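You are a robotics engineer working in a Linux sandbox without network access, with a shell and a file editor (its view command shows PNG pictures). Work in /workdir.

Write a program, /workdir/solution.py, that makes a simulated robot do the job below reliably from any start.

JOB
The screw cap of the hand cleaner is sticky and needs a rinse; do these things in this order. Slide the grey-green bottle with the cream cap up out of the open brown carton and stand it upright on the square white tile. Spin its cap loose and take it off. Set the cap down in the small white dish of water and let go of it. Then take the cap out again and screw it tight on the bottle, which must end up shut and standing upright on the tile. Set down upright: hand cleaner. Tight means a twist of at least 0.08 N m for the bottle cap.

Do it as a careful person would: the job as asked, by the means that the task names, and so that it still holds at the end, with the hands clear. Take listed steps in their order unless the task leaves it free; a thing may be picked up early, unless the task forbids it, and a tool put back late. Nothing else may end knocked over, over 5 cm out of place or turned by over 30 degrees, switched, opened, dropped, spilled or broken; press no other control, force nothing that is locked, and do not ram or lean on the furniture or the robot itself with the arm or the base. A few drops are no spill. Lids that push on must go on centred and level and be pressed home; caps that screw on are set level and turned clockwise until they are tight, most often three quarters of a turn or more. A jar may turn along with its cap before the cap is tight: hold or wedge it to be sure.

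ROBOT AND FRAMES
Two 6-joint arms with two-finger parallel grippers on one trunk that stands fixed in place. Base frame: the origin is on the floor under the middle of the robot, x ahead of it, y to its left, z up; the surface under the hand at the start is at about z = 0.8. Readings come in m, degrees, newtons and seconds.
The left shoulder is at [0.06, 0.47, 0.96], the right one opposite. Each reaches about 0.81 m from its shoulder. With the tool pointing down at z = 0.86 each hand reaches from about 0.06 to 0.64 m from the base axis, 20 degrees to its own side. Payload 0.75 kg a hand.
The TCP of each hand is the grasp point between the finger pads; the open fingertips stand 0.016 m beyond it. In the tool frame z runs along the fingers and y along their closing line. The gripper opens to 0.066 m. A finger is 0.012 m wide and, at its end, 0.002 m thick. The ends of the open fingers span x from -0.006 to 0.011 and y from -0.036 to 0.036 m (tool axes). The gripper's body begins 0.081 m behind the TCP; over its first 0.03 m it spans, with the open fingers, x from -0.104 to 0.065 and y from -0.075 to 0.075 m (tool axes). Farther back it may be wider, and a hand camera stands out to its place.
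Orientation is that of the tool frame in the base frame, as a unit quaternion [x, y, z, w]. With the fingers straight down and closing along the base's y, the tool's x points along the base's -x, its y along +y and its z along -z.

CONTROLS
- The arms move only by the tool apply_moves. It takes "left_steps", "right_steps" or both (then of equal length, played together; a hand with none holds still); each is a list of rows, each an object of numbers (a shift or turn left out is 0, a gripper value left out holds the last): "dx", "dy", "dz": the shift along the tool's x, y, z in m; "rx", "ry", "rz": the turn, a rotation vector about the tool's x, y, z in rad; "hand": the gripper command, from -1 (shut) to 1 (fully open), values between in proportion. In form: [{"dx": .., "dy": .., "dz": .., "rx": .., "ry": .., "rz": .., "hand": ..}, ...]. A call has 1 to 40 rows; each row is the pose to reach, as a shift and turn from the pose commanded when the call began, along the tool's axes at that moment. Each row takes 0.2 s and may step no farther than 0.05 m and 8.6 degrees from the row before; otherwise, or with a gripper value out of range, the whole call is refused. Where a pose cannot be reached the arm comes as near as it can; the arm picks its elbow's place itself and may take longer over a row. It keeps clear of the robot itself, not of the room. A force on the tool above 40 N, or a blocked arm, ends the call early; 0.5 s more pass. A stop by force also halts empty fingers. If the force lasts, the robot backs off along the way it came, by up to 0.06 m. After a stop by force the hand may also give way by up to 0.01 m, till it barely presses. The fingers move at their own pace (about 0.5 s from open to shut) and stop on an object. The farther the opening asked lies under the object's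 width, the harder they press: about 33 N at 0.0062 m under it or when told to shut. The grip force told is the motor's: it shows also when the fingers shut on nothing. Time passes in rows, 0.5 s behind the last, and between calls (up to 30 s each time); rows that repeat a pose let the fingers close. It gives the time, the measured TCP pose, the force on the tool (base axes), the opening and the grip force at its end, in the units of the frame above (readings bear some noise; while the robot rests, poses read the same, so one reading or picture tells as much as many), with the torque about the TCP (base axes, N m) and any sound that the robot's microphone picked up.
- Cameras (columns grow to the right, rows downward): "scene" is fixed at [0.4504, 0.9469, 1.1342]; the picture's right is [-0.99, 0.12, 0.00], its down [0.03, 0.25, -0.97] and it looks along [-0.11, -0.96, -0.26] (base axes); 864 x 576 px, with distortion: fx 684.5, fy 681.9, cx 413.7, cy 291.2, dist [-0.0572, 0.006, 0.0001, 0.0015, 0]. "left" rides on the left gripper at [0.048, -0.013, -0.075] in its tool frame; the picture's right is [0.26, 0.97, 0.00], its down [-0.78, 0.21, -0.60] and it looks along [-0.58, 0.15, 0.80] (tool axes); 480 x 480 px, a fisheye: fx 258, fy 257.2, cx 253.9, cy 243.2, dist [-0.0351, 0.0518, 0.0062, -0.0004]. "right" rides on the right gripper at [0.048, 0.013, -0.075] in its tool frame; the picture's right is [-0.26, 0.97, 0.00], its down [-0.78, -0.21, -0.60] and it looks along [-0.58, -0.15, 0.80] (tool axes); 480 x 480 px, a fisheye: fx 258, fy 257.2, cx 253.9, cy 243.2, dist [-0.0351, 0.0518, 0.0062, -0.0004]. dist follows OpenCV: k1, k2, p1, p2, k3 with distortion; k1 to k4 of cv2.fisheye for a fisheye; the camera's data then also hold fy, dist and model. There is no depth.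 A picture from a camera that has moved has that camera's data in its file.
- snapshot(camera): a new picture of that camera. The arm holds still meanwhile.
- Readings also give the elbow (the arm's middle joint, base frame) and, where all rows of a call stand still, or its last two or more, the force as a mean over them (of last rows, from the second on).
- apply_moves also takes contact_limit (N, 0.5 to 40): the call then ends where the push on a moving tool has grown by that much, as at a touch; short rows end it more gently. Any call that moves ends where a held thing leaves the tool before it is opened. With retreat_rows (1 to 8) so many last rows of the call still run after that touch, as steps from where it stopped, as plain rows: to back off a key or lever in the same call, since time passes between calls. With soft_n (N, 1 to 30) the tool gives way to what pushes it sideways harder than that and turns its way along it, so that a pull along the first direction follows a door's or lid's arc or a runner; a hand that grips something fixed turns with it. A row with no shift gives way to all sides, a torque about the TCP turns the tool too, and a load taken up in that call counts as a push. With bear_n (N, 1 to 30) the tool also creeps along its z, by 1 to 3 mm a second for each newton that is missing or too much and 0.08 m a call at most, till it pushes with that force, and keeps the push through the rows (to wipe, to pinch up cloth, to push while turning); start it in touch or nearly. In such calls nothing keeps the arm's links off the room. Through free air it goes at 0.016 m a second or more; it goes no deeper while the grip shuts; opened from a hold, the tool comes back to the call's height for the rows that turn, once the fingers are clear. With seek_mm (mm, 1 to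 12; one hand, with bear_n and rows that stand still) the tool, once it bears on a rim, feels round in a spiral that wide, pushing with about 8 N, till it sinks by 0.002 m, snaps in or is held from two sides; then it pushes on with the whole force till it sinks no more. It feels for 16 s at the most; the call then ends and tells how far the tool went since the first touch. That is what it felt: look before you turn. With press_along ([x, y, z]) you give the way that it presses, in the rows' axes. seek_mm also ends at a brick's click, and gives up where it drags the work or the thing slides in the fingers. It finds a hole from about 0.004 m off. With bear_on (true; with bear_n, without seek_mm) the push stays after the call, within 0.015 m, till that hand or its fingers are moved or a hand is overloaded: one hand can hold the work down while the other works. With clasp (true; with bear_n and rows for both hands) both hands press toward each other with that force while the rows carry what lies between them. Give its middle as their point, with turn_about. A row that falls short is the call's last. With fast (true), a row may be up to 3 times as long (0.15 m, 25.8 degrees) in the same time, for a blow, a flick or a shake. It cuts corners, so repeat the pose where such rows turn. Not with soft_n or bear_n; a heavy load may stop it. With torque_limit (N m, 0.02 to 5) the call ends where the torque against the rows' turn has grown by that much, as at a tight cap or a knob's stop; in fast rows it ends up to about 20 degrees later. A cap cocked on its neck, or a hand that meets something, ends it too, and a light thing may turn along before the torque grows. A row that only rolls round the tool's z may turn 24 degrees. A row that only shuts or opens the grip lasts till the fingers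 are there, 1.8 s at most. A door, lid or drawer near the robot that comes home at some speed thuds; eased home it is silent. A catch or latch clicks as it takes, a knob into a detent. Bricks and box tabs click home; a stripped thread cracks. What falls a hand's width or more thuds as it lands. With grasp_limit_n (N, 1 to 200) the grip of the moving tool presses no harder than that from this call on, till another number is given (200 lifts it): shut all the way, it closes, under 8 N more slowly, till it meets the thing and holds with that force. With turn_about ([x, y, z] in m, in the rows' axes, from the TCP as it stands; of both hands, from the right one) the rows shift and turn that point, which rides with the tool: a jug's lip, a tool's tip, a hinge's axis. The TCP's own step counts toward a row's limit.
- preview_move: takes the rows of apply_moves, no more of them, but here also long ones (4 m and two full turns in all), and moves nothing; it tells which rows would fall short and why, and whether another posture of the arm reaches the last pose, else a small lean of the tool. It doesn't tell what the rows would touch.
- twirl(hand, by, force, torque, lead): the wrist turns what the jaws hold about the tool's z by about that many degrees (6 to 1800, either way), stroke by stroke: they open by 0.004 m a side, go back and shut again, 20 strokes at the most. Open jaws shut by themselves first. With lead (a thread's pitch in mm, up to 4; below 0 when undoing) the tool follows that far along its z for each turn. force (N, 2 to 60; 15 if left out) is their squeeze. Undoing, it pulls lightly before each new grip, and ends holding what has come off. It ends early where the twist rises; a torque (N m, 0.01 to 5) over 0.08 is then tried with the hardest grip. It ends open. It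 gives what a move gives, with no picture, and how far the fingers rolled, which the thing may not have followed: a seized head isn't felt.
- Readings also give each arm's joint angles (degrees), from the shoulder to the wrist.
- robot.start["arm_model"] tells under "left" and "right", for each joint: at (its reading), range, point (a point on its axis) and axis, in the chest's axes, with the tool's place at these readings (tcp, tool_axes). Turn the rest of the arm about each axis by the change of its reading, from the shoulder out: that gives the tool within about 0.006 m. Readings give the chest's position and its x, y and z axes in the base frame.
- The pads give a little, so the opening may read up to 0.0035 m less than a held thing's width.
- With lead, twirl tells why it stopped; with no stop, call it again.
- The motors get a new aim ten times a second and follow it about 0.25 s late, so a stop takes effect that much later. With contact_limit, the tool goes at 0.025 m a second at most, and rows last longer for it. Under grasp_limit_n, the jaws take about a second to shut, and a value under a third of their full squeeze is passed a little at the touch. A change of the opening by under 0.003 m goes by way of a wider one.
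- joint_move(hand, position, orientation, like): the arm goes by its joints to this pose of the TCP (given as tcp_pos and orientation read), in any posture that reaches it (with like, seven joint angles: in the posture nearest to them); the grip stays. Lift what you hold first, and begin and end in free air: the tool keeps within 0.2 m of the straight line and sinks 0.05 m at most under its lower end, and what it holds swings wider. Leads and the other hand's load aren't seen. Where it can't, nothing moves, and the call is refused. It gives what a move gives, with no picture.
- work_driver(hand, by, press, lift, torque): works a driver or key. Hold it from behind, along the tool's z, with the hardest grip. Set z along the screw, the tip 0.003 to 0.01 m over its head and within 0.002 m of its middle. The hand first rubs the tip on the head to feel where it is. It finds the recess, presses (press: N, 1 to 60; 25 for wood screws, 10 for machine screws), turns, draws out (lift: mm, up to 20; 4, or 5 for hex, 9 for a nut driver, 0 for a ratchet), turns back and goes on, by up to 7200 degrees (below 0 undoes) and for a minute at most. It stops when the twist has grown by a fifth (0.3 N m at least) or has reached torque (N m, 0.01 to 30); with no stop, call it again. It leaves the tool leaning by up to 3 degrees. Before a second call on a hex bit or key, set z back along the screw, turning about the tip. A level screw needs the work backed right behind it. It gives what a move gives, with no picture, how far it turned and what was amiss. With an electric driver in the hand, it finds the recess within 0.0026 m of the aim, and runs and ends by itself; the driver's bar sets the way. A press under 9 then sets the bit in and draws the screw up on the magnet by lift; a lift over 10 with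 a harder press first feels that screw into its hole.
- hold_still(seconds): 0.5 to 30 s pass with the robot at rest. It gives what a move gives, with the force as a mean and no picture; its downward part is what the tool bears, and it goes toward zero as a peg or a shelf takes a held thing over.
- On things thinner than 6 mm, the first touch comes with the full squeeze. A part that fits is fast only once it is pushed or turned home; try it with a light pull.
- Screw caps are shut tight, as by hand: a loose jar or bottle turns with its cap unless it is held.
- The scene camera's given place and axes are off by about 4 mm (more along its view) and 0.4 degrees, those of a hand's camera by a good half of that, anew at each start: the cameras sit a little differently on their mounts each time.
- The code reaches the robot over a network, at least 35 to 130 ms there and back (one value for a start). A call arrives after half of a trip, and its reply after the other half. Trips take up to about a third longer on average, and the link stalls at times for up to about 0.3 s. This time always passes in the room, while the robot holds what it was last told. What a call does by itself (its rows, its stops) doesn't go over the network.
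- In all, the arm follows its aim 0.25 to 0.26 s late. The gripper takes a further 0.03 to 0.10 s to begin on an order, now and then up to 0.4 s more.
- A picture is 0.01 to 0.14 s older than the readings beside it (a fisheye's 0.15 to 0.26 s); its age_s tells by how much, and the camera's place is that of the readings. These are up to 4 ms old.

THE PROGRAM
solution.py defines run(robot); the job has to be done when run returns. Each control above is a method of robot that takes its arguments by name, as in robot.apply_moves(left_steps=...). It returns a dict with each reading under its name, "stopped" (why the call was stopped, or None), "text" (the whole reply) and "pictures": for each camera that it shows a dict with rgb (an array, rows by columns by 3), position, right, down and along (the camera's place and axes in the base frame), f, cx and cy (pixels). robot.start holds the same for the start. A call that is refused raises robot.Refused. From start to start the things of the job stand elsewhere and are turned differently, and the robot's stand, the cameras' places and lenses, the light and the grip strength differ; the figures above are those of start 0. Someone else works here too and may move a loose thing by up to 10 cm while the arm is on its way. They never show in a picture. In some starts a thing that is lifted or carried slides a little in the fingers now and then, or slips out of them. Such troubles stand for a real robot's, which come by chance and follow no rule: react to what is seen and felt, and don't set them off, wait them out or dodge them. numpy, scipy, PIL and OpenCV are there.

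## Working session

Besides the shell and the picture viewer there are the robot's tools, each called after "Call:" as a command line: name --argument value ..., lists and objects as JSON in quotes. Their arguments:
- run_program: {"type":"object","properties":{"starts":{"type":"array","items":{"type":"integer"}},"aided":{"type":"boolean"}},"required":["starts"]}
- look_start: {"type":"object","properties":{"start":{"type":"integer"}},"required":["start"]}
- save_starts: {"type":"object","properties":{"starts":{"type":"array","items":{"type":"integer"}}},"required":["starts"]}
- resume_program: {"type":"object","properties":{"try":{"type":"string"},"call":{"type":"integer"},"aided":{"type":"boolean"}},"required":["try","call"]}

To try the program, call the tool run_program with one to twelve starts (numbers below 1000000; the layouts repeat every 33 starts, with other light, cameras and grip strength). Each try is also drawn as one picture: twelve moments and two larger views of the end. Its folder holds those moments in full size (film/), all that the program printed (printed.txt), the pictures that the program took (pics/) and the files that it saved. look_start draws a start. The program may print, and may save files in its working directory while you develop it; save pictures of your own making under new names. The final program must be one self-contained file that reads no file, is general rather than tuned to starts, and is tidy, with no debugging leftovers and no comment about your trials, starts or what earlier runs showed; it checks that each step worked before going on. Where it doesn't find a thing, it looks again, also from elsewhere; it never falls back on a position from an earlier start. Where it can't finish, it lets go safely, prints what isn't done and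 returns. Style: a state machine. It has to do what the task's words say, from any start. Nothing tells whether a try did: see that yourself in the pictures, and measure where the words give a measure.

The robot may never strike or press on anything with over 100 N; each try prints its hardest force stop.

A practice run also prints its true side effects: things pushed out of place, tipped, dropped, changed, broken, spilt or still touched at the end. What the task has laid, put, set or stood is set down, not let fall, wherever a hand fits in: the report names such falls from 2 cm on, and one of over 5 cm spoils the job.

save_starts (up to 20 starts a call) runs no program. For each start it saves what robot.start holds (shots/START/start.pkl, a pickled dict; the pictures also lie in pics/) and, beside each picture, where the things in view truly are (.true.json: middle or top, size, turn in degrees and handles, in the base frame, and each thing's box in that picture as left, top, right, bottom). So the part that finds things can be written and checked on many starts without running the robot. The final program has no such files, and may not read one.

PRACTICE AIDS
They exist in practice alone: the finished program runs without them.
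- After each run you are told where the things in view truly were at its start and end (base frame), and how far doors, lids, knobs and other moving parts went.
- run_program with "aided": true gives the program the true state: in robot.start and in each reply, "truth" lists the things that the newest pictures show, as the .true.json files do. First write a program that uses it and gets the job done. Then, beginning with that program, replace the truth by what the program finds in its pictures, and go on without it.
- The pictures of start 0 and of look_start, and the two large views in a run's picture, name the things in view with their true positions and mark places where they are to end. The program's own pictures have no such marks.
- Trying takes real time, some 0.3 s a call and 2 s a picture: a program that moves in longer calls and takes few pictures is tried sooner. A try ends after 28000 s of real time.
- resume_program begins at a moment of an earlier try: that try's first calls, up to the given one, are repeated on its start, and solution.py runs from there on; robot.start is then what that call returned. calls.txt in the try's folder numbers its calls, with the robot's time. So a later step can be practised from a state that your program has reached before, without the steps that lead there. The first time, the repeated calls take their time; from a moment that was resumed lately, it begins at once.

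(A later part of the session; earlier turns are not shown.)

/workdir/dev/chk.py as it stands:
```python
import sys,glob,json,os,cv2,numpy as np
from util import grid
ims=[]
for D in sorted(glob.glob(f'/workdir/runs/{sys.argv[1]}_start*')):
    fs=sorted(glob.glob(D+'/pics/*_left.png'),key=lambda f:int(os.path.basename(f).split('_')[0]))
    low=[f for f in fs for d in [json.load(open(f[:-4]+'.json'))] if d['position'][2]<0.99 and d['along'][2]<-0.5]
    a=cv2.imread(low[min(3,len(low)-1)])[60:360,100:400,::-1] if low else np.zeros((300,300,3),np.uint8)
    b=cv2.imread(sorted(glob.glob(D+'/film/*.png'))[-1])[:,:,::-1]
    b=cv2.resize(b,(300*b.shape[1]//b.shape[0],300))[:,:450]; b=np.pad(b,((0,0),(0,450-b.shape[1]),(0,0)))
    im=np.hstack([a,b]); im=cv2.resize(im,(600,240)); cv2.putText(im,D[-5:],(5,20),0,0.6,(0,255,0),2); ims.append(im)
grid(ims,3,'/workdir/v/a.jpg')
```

Call:
run_program --starts '[84020,84022,84023,84024,84025,84026,84027,84028,84029,84030,84031,84032]' --aided false

```text
start 84020: the program ran to its end; ended at 517 s after 296 calls; force stops 0; side effects: none; picture: runs/063_start84020/film.png
truly, at the start (base frame, m): hand cleaner bottle middle [0.495, -0.112, 0.869], turned 66.0 degrees; baking tile top [0.397, 0.109, 0.805], turned -142.0 degrees; bottle cap middle [0.495, -0.112, 0.936], turned 66.0 degrees; mixing dish top [0.458, 0.288, 0.804], turned -109.0 degrees; baking tile middle [0.397, 0.109, 0.803], turned -142.0 degrees; mixing dish middle [0.458, 0.288, 0.813], turned -109.0 degrees; open carton middle [0.5, -0.12, 0.842], turned 90.0 degrees
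truly, at the end (base frame, m): hand cleaner bottle middle [0.393, 0.108, 0.871], turned -90.0 degrees; baking tile top [0.397, 0.109, 0.805], turned -142.0 degrees; bottle cap middle [0.393, 0.108, 0.938], turned 22.0 degrees; mixing dish top [0.457, 0.287, 0.804], turned -107.0 degrees; mixing dish middle [0.457, 0.287, 0.813], turned -107.0 degrees; open carton middle [0.5, -0.12, 0.842], turned 90.0 degrees; baking tile middle [0.397, 0.109, 0.803], turned -142.0 degrees
The cap is rinsed and tight, and the bottle stands on the tile.

start 84022: the program ran to its end; ended at 626 s after 355 calls; force stops 0; side effects: none; picture: runs/063_start84022/film.png
truly, at the start (base frame, m): hand cleaner bottle middle [0.495, -0.112, 0.869], turned 66.0 degrees; baking tile top [0.487, 0.075, 0.805], turned 12.0 degrees; bottle cap middle [0.495, -0.112, 0.936], turned 66.0 degrees; mixing dish top [0.46, 0.246, 0.804], turned 80.0 degrees; mixing dish middle [0.46, 0.246, 0.813], turned 80.0 degrees; baking tile middle [0.487, 0.075, 0.803], turned 12.0 degrees; open carton middle [0.5, -0.12, 0.842], turned 90.0 degrees
truly, at the end (base frame, m): hand cleaner bottle middle [0.485, 0.077, 0.871], turned -133.0 degrees; baking tile top [0.487, 0.075, 0.805], turned 12.0 degrees; bottle cap middle [0.485, 0.077, 0.938], turned -104.0 degrees; mixing dish top [0.46, 0.246, 0.804], turned 80.0 degrees; mixing dish middle [0.46, 0.246, 0.813], turned 80.0 degrees; open carton middle [0.498, -0.12, 0.842], turned 91.0 degrees
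Setback: the bottle slipped out of the fingers.
The cap is rinsed and tight, and the bottle stands on the tile.

start 84023: the program ran to its end; ended at 443 s after 251 calls; force stops 0; side effects: none; picture: runs/063_start84023/film.png
truly, at the start (base frame, m): hand cleaner bottle middle [0.495, -0.062, 0.869], turned 66.0 degrees; baking tile top [0.374, 0.108, 0.805], turned 180.0 degrees; bottle cap middle [0.495, -0.062, 0.936], turned 66.0 degrees; mixing dish top [0.543, 0.208, 0.804], turned 22.0 degrees; baking tile middle [0.374, 0.108, 0.803], turned 180.0 degrees; open carton middle [0.5, -0.07, 0.842], turned 90.0 degrees; mixing dish middle [0.543, 0.208, 0.813], turned 22.0 degrees; top left small parts cabinet drawer middle [0.65, 0.43, 1.048], slid to 0.0 (shut 0.0, open 0.125); second left small parts cabinet drawer middle [0.65, 0.43, 0.975], slid to 0.0 (shut 0.0, open 0.125); marbled clay charm middle [0.649, 0.43, 0.96], turned 180.0 degrees
truly, at the end (base frame, m): hand cleaner bottle middle [0.369, 0.1, 0.871], turned -72.0 degrees; baking tile top [0.374, 0.108, 0.805], turned 179.0 degrees; bottle cap middle [0.369, 0.1, 0.938], turned 75.0 degrees; mixing dish top [0.541, 0.207, 0.804], turned 20.0 degrees; top left small parts cabinet drawer middle [0.65, 0.43, 1.048], slid to 0.0 (shut 0.0, open 0.125); second left small parts cabinet drawer middle [0.65, 0.43, 0.975], slid to 0.0 (shut 0.0, open 0.125); marbled clay charm middle [0.649, 0.43, 0.96], turned 180.0 degrees; baking tile middle [0.374, 0.108, 0.803], turned 179.0 degrees; open carton middle [0.5, -0.07, 0.842], turned 90.0 degrees; third left small parts cabinet drawer middle [0.65, 0.43, 0.902], slid to 0.0 (shut 0.0, open 0.125); mixing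 dish middle [0.541, 0.207, 0.813], turned 20.0 degrees; marbled clay charm middle [0.649, 0.43, 0.887], turned 140.0 degrees
truly, parts that move: top left small parts cabinet drawer slides from 0 (shut) to 125 (open) mm: 0 at the start, 0 to 0 on the way, 0 at the end; second left small parts cabinet drawer slides from 0 (shut) to 125 (open) mm: 0 at the start, 0 to 0 on the way, 0 at the end; third left small parts cabinet drawer slides from 0 (shut) to 125 (open) mm: 0 at the start, 0 to 0 on the way, 0 at the end
The cap is rinsed and tight, and the bottle stands on the tile.

start 84024: the program ran to its end; ended at 408 s after 217 calls; force stops 0; side effects: none; picture: runs/063_start84024/film.png
truly, at the start (base frame, m): hand cleaner bottle middle [0.495, -0.062, 0.869], turned 66.0 degrees; baking tile top [0.534, 0.125, 0.805], turned -142.0 degrees; bottle cap middle [0.495, -0.062, 0.936], turned 66.0 degrees; mixing dish top [0.445, 0.316, 0.804], turned -102.0 degrees; mixing dish middle [0.445, 0.316, 0.813], turned -102.0 degrees; baking tile middle [0.534, 0.125, 0.803], turned -142.0 degrees; open carton middle [0.5, -0.07, 0.842], turned 90.0 degrees; top left small parts cabinet drawer middle [0.65, 0.43, 1.048], slid to 0.0 (shut 0.0, open 0.125); second left small parts cabinet drawer middle [0.65, 0.43, 0.975], slid to 0.0 (shut 0.0, open 0.125)
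truly, at the end (base frame, m): hand cleaner bottle middle [0.504, 0.136, 0.871], turned -45.0 degrees; baking tile top [0.534, 0.125, 0.805], turned -142.0 degrees; bottle cap middle [0.504, 0.136, 0.938], turned 68.0 degrees; mixing dish top [0.444, 0.315, 0.804], turned -101.0 degrees; top left small parts cabinet drawer middle [0.65, 0.43, 1.048], slid to 0.0 (shut 0.0, open 0.125); mixing dish middle [0.444, 0.315, 0.813], turned -101.0 degrees; second left small parts cabinet drawer middle [0.65, 0.43, 0.975], slid to 0.0 (shut 0.0, open 0.125); top second small parts cabinet drawer middle [0.65, 0.527, 1.048], slid to 0.0 (shut 0.0, open 0.125); open carton middle [0.5, -0.07, 0.842], turned 90.0 degrees; second second small parts cabinet drawer middle [0.65, 0.527, 0.975], slid to 0.0 (shut 0.0, open 0.125); third left small parts cabinet drawer middle [0.65, 0.43, 0.902], slid to 0.0 (shut 0.0, open 0.125)
truly, parts that move: top left small parts cabinet drawer slides from 0 (shut) to 125 (open) mm: 0 at the start, 0 to 0 on the way, 0 at the end; second left small parts cabinet drawer slides from 0 (shut) to 125 (open) mm: 0 at the start, 0 to 0 on the way, 0 at the end; top second small parts cabinet drawer slides from 0 (shut) to 125 (open) mm: 0 at the start, 0 to 0 on the way, 0 at the end; second second small parts cabinet drawer slides from 0 (shut) to 125 (open) mm: 0 at the start, 0 to 0 on the way, 0 at the end; third left small parts cabinet drawer slides from 0 (shut) to 125 (open) mm: 0 at the start, 0 to 0 on the way, 0 at the end; top third small parts cabinet drawer slides from 0 (shut) to 125 (open) mm: 0 at the start, 0 to 0 on the way, 0 at the end; bottom left small parts cabinet drawer slides from 0 (shut) to 125 (open) mm: 0 at the start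, 0 to 0 on the way, 0 at the end; third second small parts cabinet drawer slides from 0 (shut) to 125 (open) mm: 0 at the start, 0 to 0 on the way, 0 at the end
The cap is rinsed and tight, and the bottle stands on the tile.

start 84025: the program ran to its end; ended at 419 s after 239 calls; force stops 0; side effects: none; picture: runs/063_start84025/film.png
truly, at the start (base frame, m): hand cleaner bottle middle [0.495, -0.062, 0.869], turned 66.0 degrees; baking tile top [0.424, 0.121, 0.805], turned -22.0 degrees; bottle cap middle [0.495, -0.062, 0.936], turned 66.0 degrees; mixing dish top [0.422, 0.394, 0.804], turned 99.0 degrees; mixing dish middle [0.422, 0.394, 0.813], turned 99.0 degrees; baking tile middle [0.424, 0.121, 0.803], turned -22.0 degrees; open carton middle [0.5, -0.07, 0.842], turned 90.0 degrees
truly, at the end (base frame, m): hand cleaner bottle middle [0.423, 0.135, 0.871], turned -54.0 degrees; baking tile top [0.424, 0.121, 0.805], turned -22.0 degrees; bottle cap middle [0.423, 0.135, 0.938], turned -9.0 degrees; mixing dish top [0.422, 0.394, 0.804], turned 99.0 degrees; mixing dish middle [0.422, 0.394, 0.813], turned 99.0 degrees; open carton middle [0.5, -0.07, 0.842], turned 90.0 degrees; baking tile middle [0.424, 0.121, 0.803], turned -22.0 degrees
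The cap is rinsed and tight, and the bottle stands on the tile.

start 84026: the program ran to its end; ended at 427 s after 235 calls; force stops 0; side effects: none; picture: runs/063_start84026/film.png
truly, at the start (base frame, m): hand cleaner bottle middle [0.495, -0.062, 0.869], turned 66.0 degrees; baking tile top [0.516, 0.119, 0.805], turned -112.0 degrees; bottle cap middle [0.495, -0.062, 0.936], turned 66.0 degrees; mixing dish top [0.531, 0.298, 0.804], turned 104.0 degrees; open carton middle [0.5, -0.07, 0.842], turned 90.0 degrees; baking tile middle [0.516, 0.119, 0.803], turned -112.0 degrees; mixing dish middle [0.531, 0.298, 0.813], turned 104.0 degrees
truly, at the end (base frame, m): hand cleaner bottle middle [0.494, 0.144, 0.871], turned -59.0 degrees; baking tile top [0.516, 0.119, 0.805], turned -112.0 degrees; bottle cap middle [0.494, 0.144, 0.938], turned 63.0 degrees; mixing dish top [0.531, 0.298, 0.804], turned 104.0 degrees; open carton middle [0.5, -0.07, 0.842], turned 90.0 degrees; mixing dish middle [0.531, 0.298, 0.813], turned 104.0 degrees
The cap is rinsed and tight, and the bottle stands on the tile.

start 84027: the program ran to its end; ended at 465 s after 258 calls; force stops 0; side effects: none; picture: runs/063_start84027/film.png
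truly, at the start (base frame, m): hand cleaner bottle middle [0.495, -0.062, 0.869], turned 66.0 degrees; baking tile top [0.41, 0.145, 0.805], turned 89.0 degrees; bottle cap middle [0.495, -0.062, 0.936], turned 66.0 degrees; mixing dish top [0.405, 0.319, 0.804], turned -160.0 degrees; open carton middle [0.5, -0.07, 0.842], turned 90.0 degrees; baking tile middle [0.41, 0.145, 0.803], turned 89.0 degrees; mixing dish middle [0.405, 0.319, 0.813], turned -160.0 degrees; clay mould pack middle [0.724, -0.192, 0.824], turned -43.0 degrees
truly, at the end (base frame, m): hand cleaner bottle middle [0.411, 0.139, 0.871], turned 9.0 degrees; baking tile top [0.41, 0.145, 0.805], turned 89.0 degrees; bottle cap middle [0.411, 0.139, 0.938], turned 113.0 degrees; mixing dish top [0.405, 0.319, 0.804], turned -160.0 degrees; mixing dish middle [0.405, 0.319, 0.813], turned -160.0 degrees; baking tile middle [0.41, 0.145, 0.803], turned 89.0 degrees; open carton middle [0.5, -0.07, 0.842], turned 90.0 degrees
The cap is rinsed and tight, and the bottle stands on the tile.

start 84028: the program ran to its end; ended at 490 s after 280 calls; force stops 0; side effects: none; picture: runs/063_start84028/film.png
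truly, at the start (base frame, m): hand cleaner bottle middle [0.545, -0.062, 0.869], turned 66.0 degrees; baking tile top [0.593, 0.14, 0.805], turned 111.0 degrees; bottle cap middle [0.545, -0.062, 0.936], turned 66.0 degrees; mixing dish top [0.571, 0.351, 0.804], turned 167.0 degrees; baking tile middle [0.593, 0.14, 0.803], turned 111.0 degrees; open carton middle [0.55, -0.07, 0.842], turned 90.0 degrees; mixing dish middle [0.571, 0.351, 0.813], turned 167.0 degrees
truly, at the end (base frame, m): hand cleaner bottle middle [0.591, 0.137, 0.871], turned -21.0 degrees; baking tile top [0.593, 0.14, 0.805], turned 111.0 degrees; bottle cap middle [0.591, 0.137, 0.938], turned 35.0 degrees; mixing dish top [0.555, 0.353, 0.804], turned 165.0 degrees; top left small parts cabinet drawer middle [0.7, 0.43, 1.048], slid to 0.0 (shut 0.0, open 0.125); mixing dish middle [0.555, 0.353, 0.813], turned 165.0 degrees; second left small parts cabinet drawer middle [0.7, 0.43, 0.975], slid to 0.0 (shut 0.0, open 0.125); open carton middle [0.55, -0.07, 0.842], turned 90.0 degrees; marbled clay charm middle [0.699, 0.43, 0.96], turned 180.0 degrees
truly, parts that move: top left small parts cabinet drawer slides from 0 (shut) to 125 (open) mm: 0 at the start, 0 to 0 on the way, 0 at the end; second left small parts cabinet drawer slides from 0 (shut) to 125 (open) mm: 0 at the start, 0 to 0 on the way, 0 at the end; third left small parts cabinet drawer slides from 0 (shut) to 125 (open) mm: 0 at the start, 0 to 0 on the way, 0 at the end; bottom left small parts cabinet drawer slides from 0 (shut) to 125 (open) mm: 0 at the start, 0 to 0 on the way, 0 at the end
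The cap is rinsed and tight, and the bottle stands on the tile.

start 84029: the program ran to its end; ended at 438 s after 241 calls; force stops 0; side effects: none; picture: runs/063_start84029/film.png
truly, at the start (base frame, m): hand cleaner bottle middle [0.495, -0.012, 0.869], turned 66.0 degrees; baking tile top [0.527, 0.173, 0.805], turned -97.0 degrees; bottle cap middle [0.495, -0.012, 0.936], turned 66.0 degrees; mixing dish top [0.417, 0.392, 0.804], turned 74.0 degrees; open carton middle [0.5, -0.02, 0.842], turned 90.0 degrees; baking tile middle [0.527, 0.173, 0.803], turned -97.0 degrees; mixing dish middle [0.417, 0.392, 0.813], turned 74.0 degrees
truly, at the end (base frame, m): hand cleaner bottle middle [0.512, 0.208, 0.871], turned -33.0 degrees; baking tile top [0.527, 0.173, 0.805], turned -97.0 degrees; bottle cap middle [0.512, 0.208, 0.938], turned 42.0 degrees; mixing dish top [0.416, 0.391, 0.804], turned 75.0 degrees; mixing dish middle [0.416, 0.391, 0.813], turned 75.0 degrees; open carton middle [0.5, -0.02, 0.842], turned 90.0 degrees; baking tile middle [0.527, 0.173, 0.803], turned -97.0 degrees; third left small parts cabinet drawer middle [0.65, 0.48, 0.902], slid to 0.0 (shut 0.0, open 0.125)
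truly, parts that move: third left small parts cabinet drawer slides from 0 (shut) to 125 (open) mm: 0 at the start, 0 to 0 on the way, 0 at the end; bottom left small parts cabinet drawer slides from 0 (shut) to 125 (open) mm: 0 at the start, 0 to 0 on the way, 0 at the end
The cap is rinsed and tight, and the bottle stands on the tile.

start 84030: the program ran to its end; ended at 406 s after 235 calls; force stops 0; side effects: none; picture: runs/063_start84030/film.png
truly, at the start (base frame, m): hand cleaner bottle middle [0.495, -0.112, 0.869], turned 66.0 degrees; baking tile top [0.418, 0.074, 0.805], turned 168.0 degrees; bottle cap middle [0.495, -0.112, 0.936], turned 66.0 degrees; mixing dish top [0.439, 0.288, 0.804], turned 79.0 degrees; baking tile middle [0.418, 0.074, 0.803], turned 168.0 degrees; open carton middle [0.5, -0.12, 0.842], turned 90.0 degrees; mixing dish middle [0.439, 0.288, 0.813], turned 79.0 degrees
truly, at the end (base frame, m): hand cleaner bottle middle [0.4, 0.104, 0.871], turned -45.0 degrees; baking tile top [0.418, 0.074, 0.805], turned 168.0 degrees; bottle cap middle [0.4, 0.104, 0.938], turned -43.0 degrees; mixing dish top [0.439, 0.288, 0.804], turned 79.0 degrees; mixing dish middle [0.439, 0.288, 0.813], turned 79.0 degrees; open carton middle [0.5, -0.12, 0.842], turned 90.0 degrees; baking tile middle [0.418, 0.074, 0.803], turned 168.0 degrees
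The cap is rinsed and tight, and the bottle stands on the tile.

start 84031: the program ran to its end; ended at 487 s after 283 calls; force stops 0; side effects: none; picture: runs/063_start84031/film.png
truly, at the start (base frame, m): hand cleaner bottle middle [0.545, -0.112, 0.869], turned 66.0 degrees; baking tile top [0.512, 0.056, 0.805], turned -87.0 degrees; bottle cap middle [0.545, -0.112, 0.936], turned 66.0 degrees; mixing dish top [0.408, 0.232, 0.804], turned 19.0 degrees; mixing dish middle [0.408, 0.232, 0.813], turned 19.0 degrees; baking tile middle [0.512, 0.056, 0.803], turned -87.0 degrees; open carton middle [0.55, -0.12, 0.842], turned 90.0 degrees
truly, at the end (base frame, m): hand cleaner bottle middle [0.511, 0.047, 0.871], turned -83.0 degrees; baking tile top [0.512, 0.056, 0.805], turned -87.0 degrees; bottle cap middle [0.511, 0.047, 0.938], turned 20.0 degrees; mixing dish top [0.408, 0.232, 0.804], turned 19.0 degrees; mixing dish middle [0.408, 0.232, 0.813], turned 19.0 degrees; open carton middle [0.55, -0.12, 0.842], turned 90.0 degrees
The cap is rinsed and tight, and the bottle stands on the tile.

start 84032: the program ran to its end; ended at 464 s after 270 calls; force stops 0; side effects: none; picture: runs/063_start84032/film.png
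truly, at the start (base frame, m): hand cleaner bottle middle [0.495, -0.062, 0.869], turned 66.0 degrees; baking tile top [0.519, 0.12, 0.805], turned -111.0 degrees; bottle cap middle [0.495, -0.062, 0.936], turned 66.0 degrees; mixing dish top [0.539, 0.329, 0.804], turned 118.0 degrees; open carton middle [0.5, -0.07, 0.842], turned 90.0 degrees; baking tile middle [0.519, 0.12, 0.803], turned -111.0 degrees; mixing dish middle [0.539, 0.329, 0.813], turned 118.0 degrees; top left small parts cabinet drawer middle [0.65, 0.43, 1.048], slid to 0.0 (shut 0.0, open 0.125); second left small parts cabinet drawer middle [0.65, 0.43, 0.975], slid to 0.0 (shut 0.0, open 0.125)
truly, at the end (base frame, m): hand cleaner bottle middle [0.505, 0.152, 0.871], turned -161.0 degrees; baking tile top [0.519, 0.12, 0.805], turned -111.0 degrees; bottle cap middle [0.505, 0.152, 0.938], turned -45.0 degrees; mixing dish top [0.538, 0.326, 0.804], turned 115.0 degrees; top left small parts cabinet drawer middle [0.65, 0.43, 1.048], slid to 0.0 (shut 0.0, open 0.125); second left small parts cabinet drawer middle [0.65, 0.43, 0.975], slid to 0.0 (shut 0.0, open 0.125); mixing dish middle [0.538, 0.326, 0.813], turned 115.0 degrees; open carton middle [0.5, -0.07, 0.842], turned 90.0 degrees; third left small parts cabinet drawer middle [0.65, 0.43, 0.902], slid to 0.0 (shut 0.0, open 0.125)
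truly, parts that move: top left small parts cabinet drawer slides from 0 (shut) to 125 (open) mm: 0 at the start, 0 to 0 on the way, 0 at the end; second left small parts cabinet drawer slides from 0 (shut) to 125 (open) mm: 0 at the start, 0 to 0 on the way, 0 at the end; third left small parts cabinet drawer slides from 0 (shut) to 125 (open) mm: 0 at the start, 0 to 0 on the way, 0 at the end; bottom left small parts cabinet drawer slides from 0 (shut) to 125 (open) mm: 0 at the start, 0 to 0 on the way, 0 at the end; bottom second small parts cabinet drawer slides from 0 (shut) to 125 (open) mm: 0 at the start, 0 to 0 on the way, 0 at the end
The cap is rinsed and tight, and the bottle stands on the tile.
```

```bash
cd /workdir/dev; python chk.py 063; cmp ../solution.py final_v15.py && echo same; cmp ../solution.py ../runs/063_start84032/solution.py && echo same_as_run; grep -n "open(\|pickle\|truth\|import " ../solution.py; cat ../runs/063_start84022/printed.txt
```

```text
same
same_as_run
7:import cv2
8:import numpy as np
9:from scipy.spatial.transform import Rotation
Setback: the bottle slipped out of the fingers.
The cap is rinsed and tight, and the bottle stands on the tile.
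```

View /workdir/v/a.jpg

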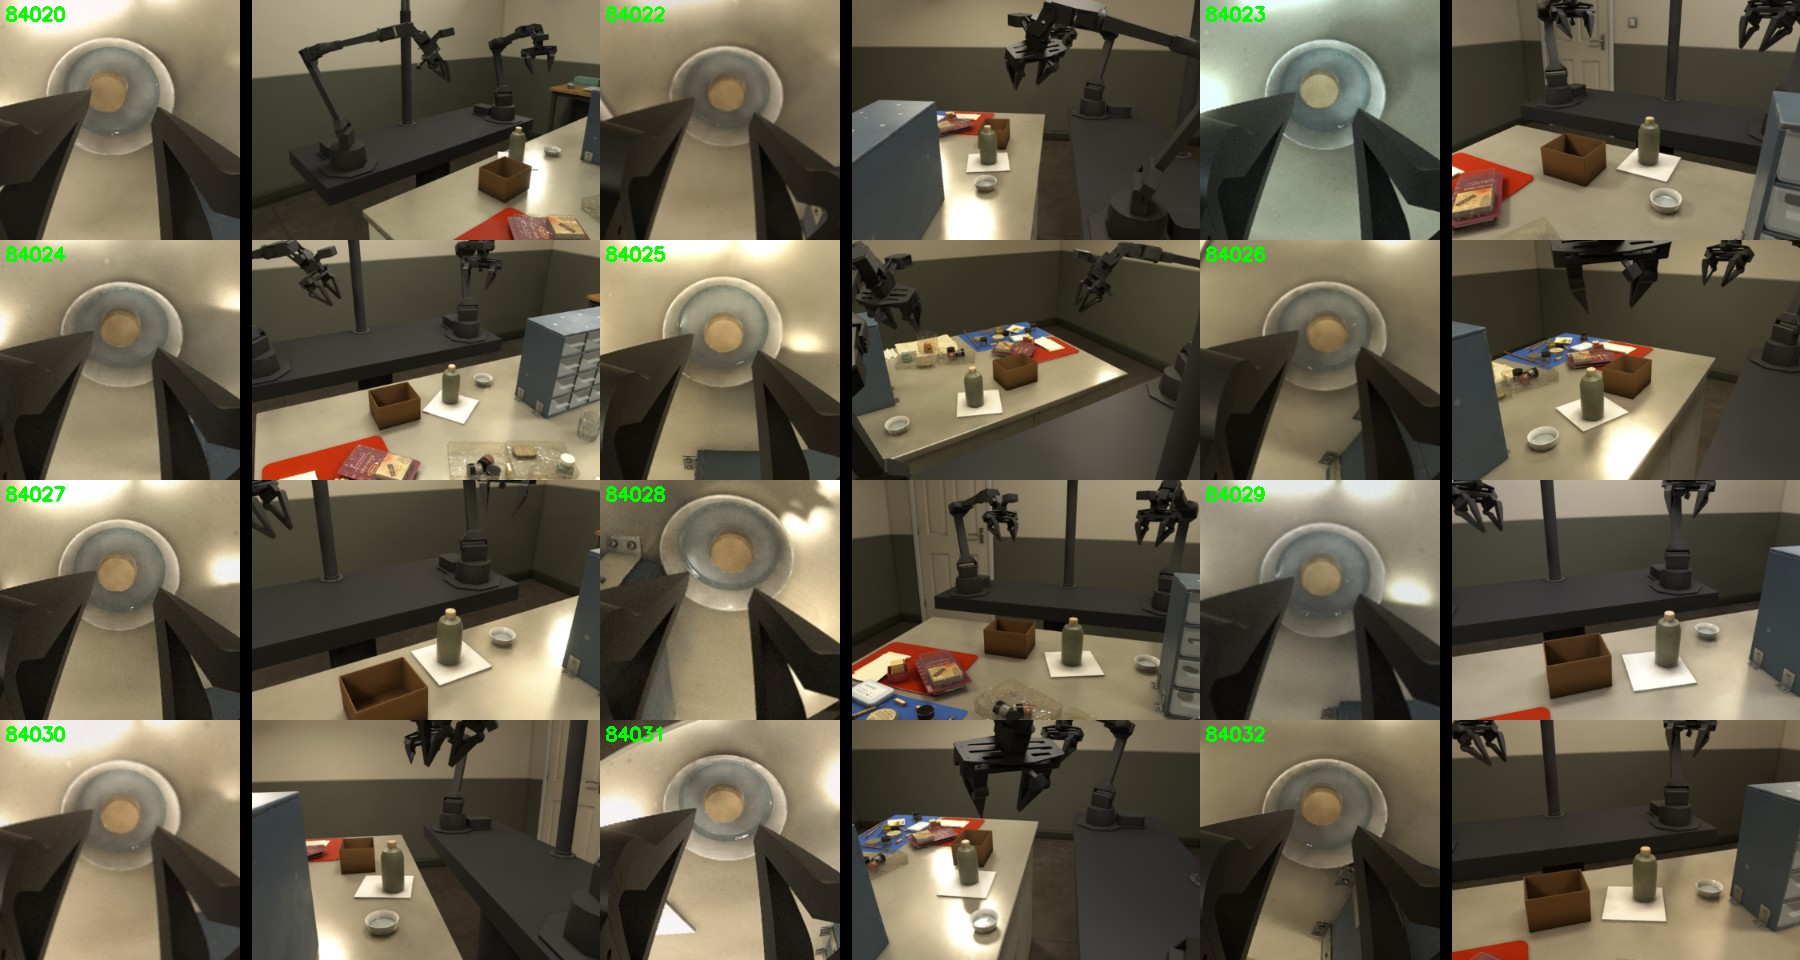

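View /workdir/runs/063_start84022/film.png

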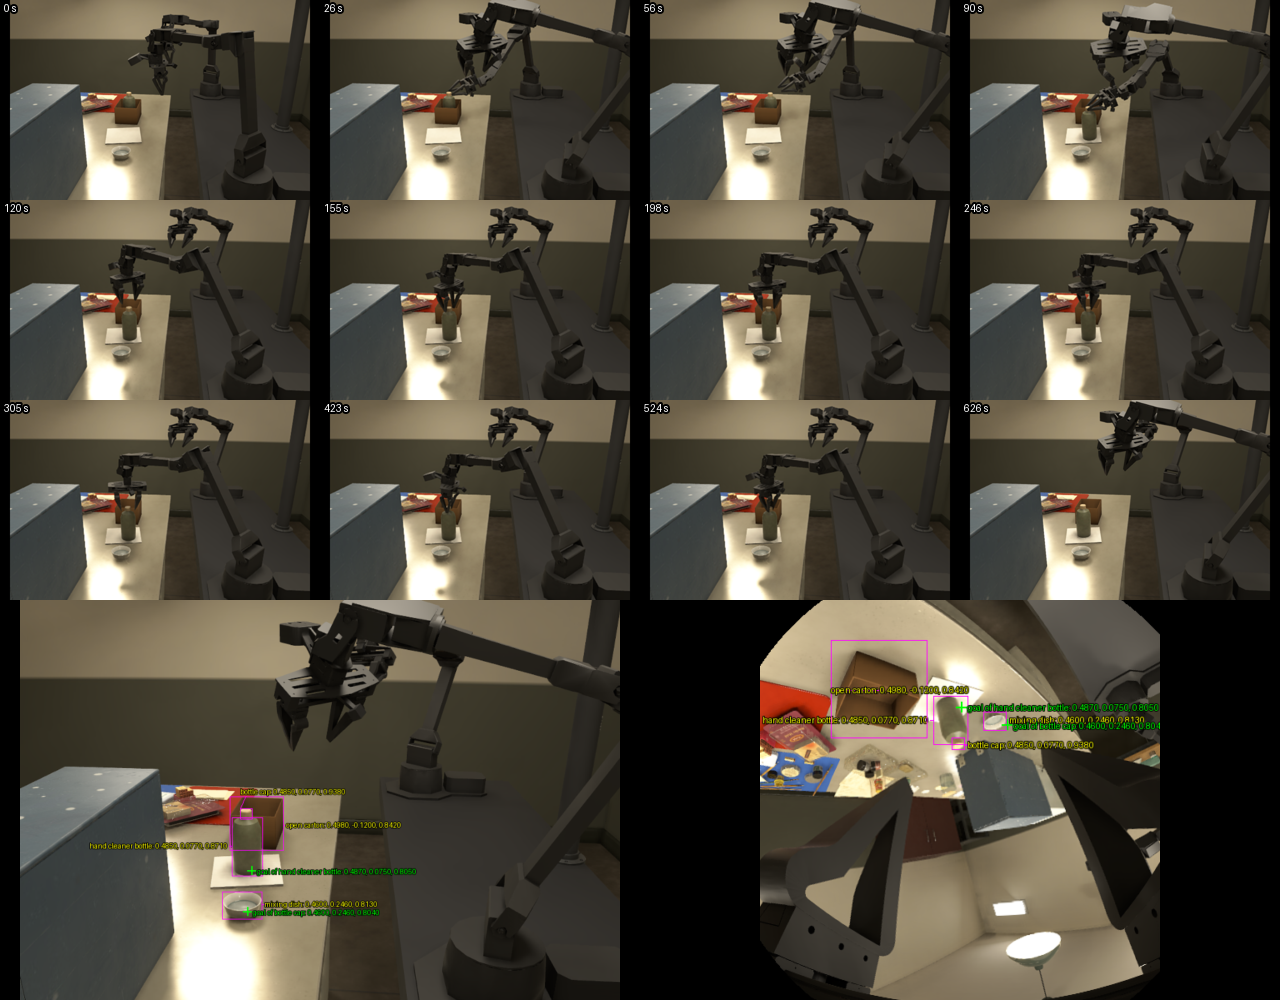

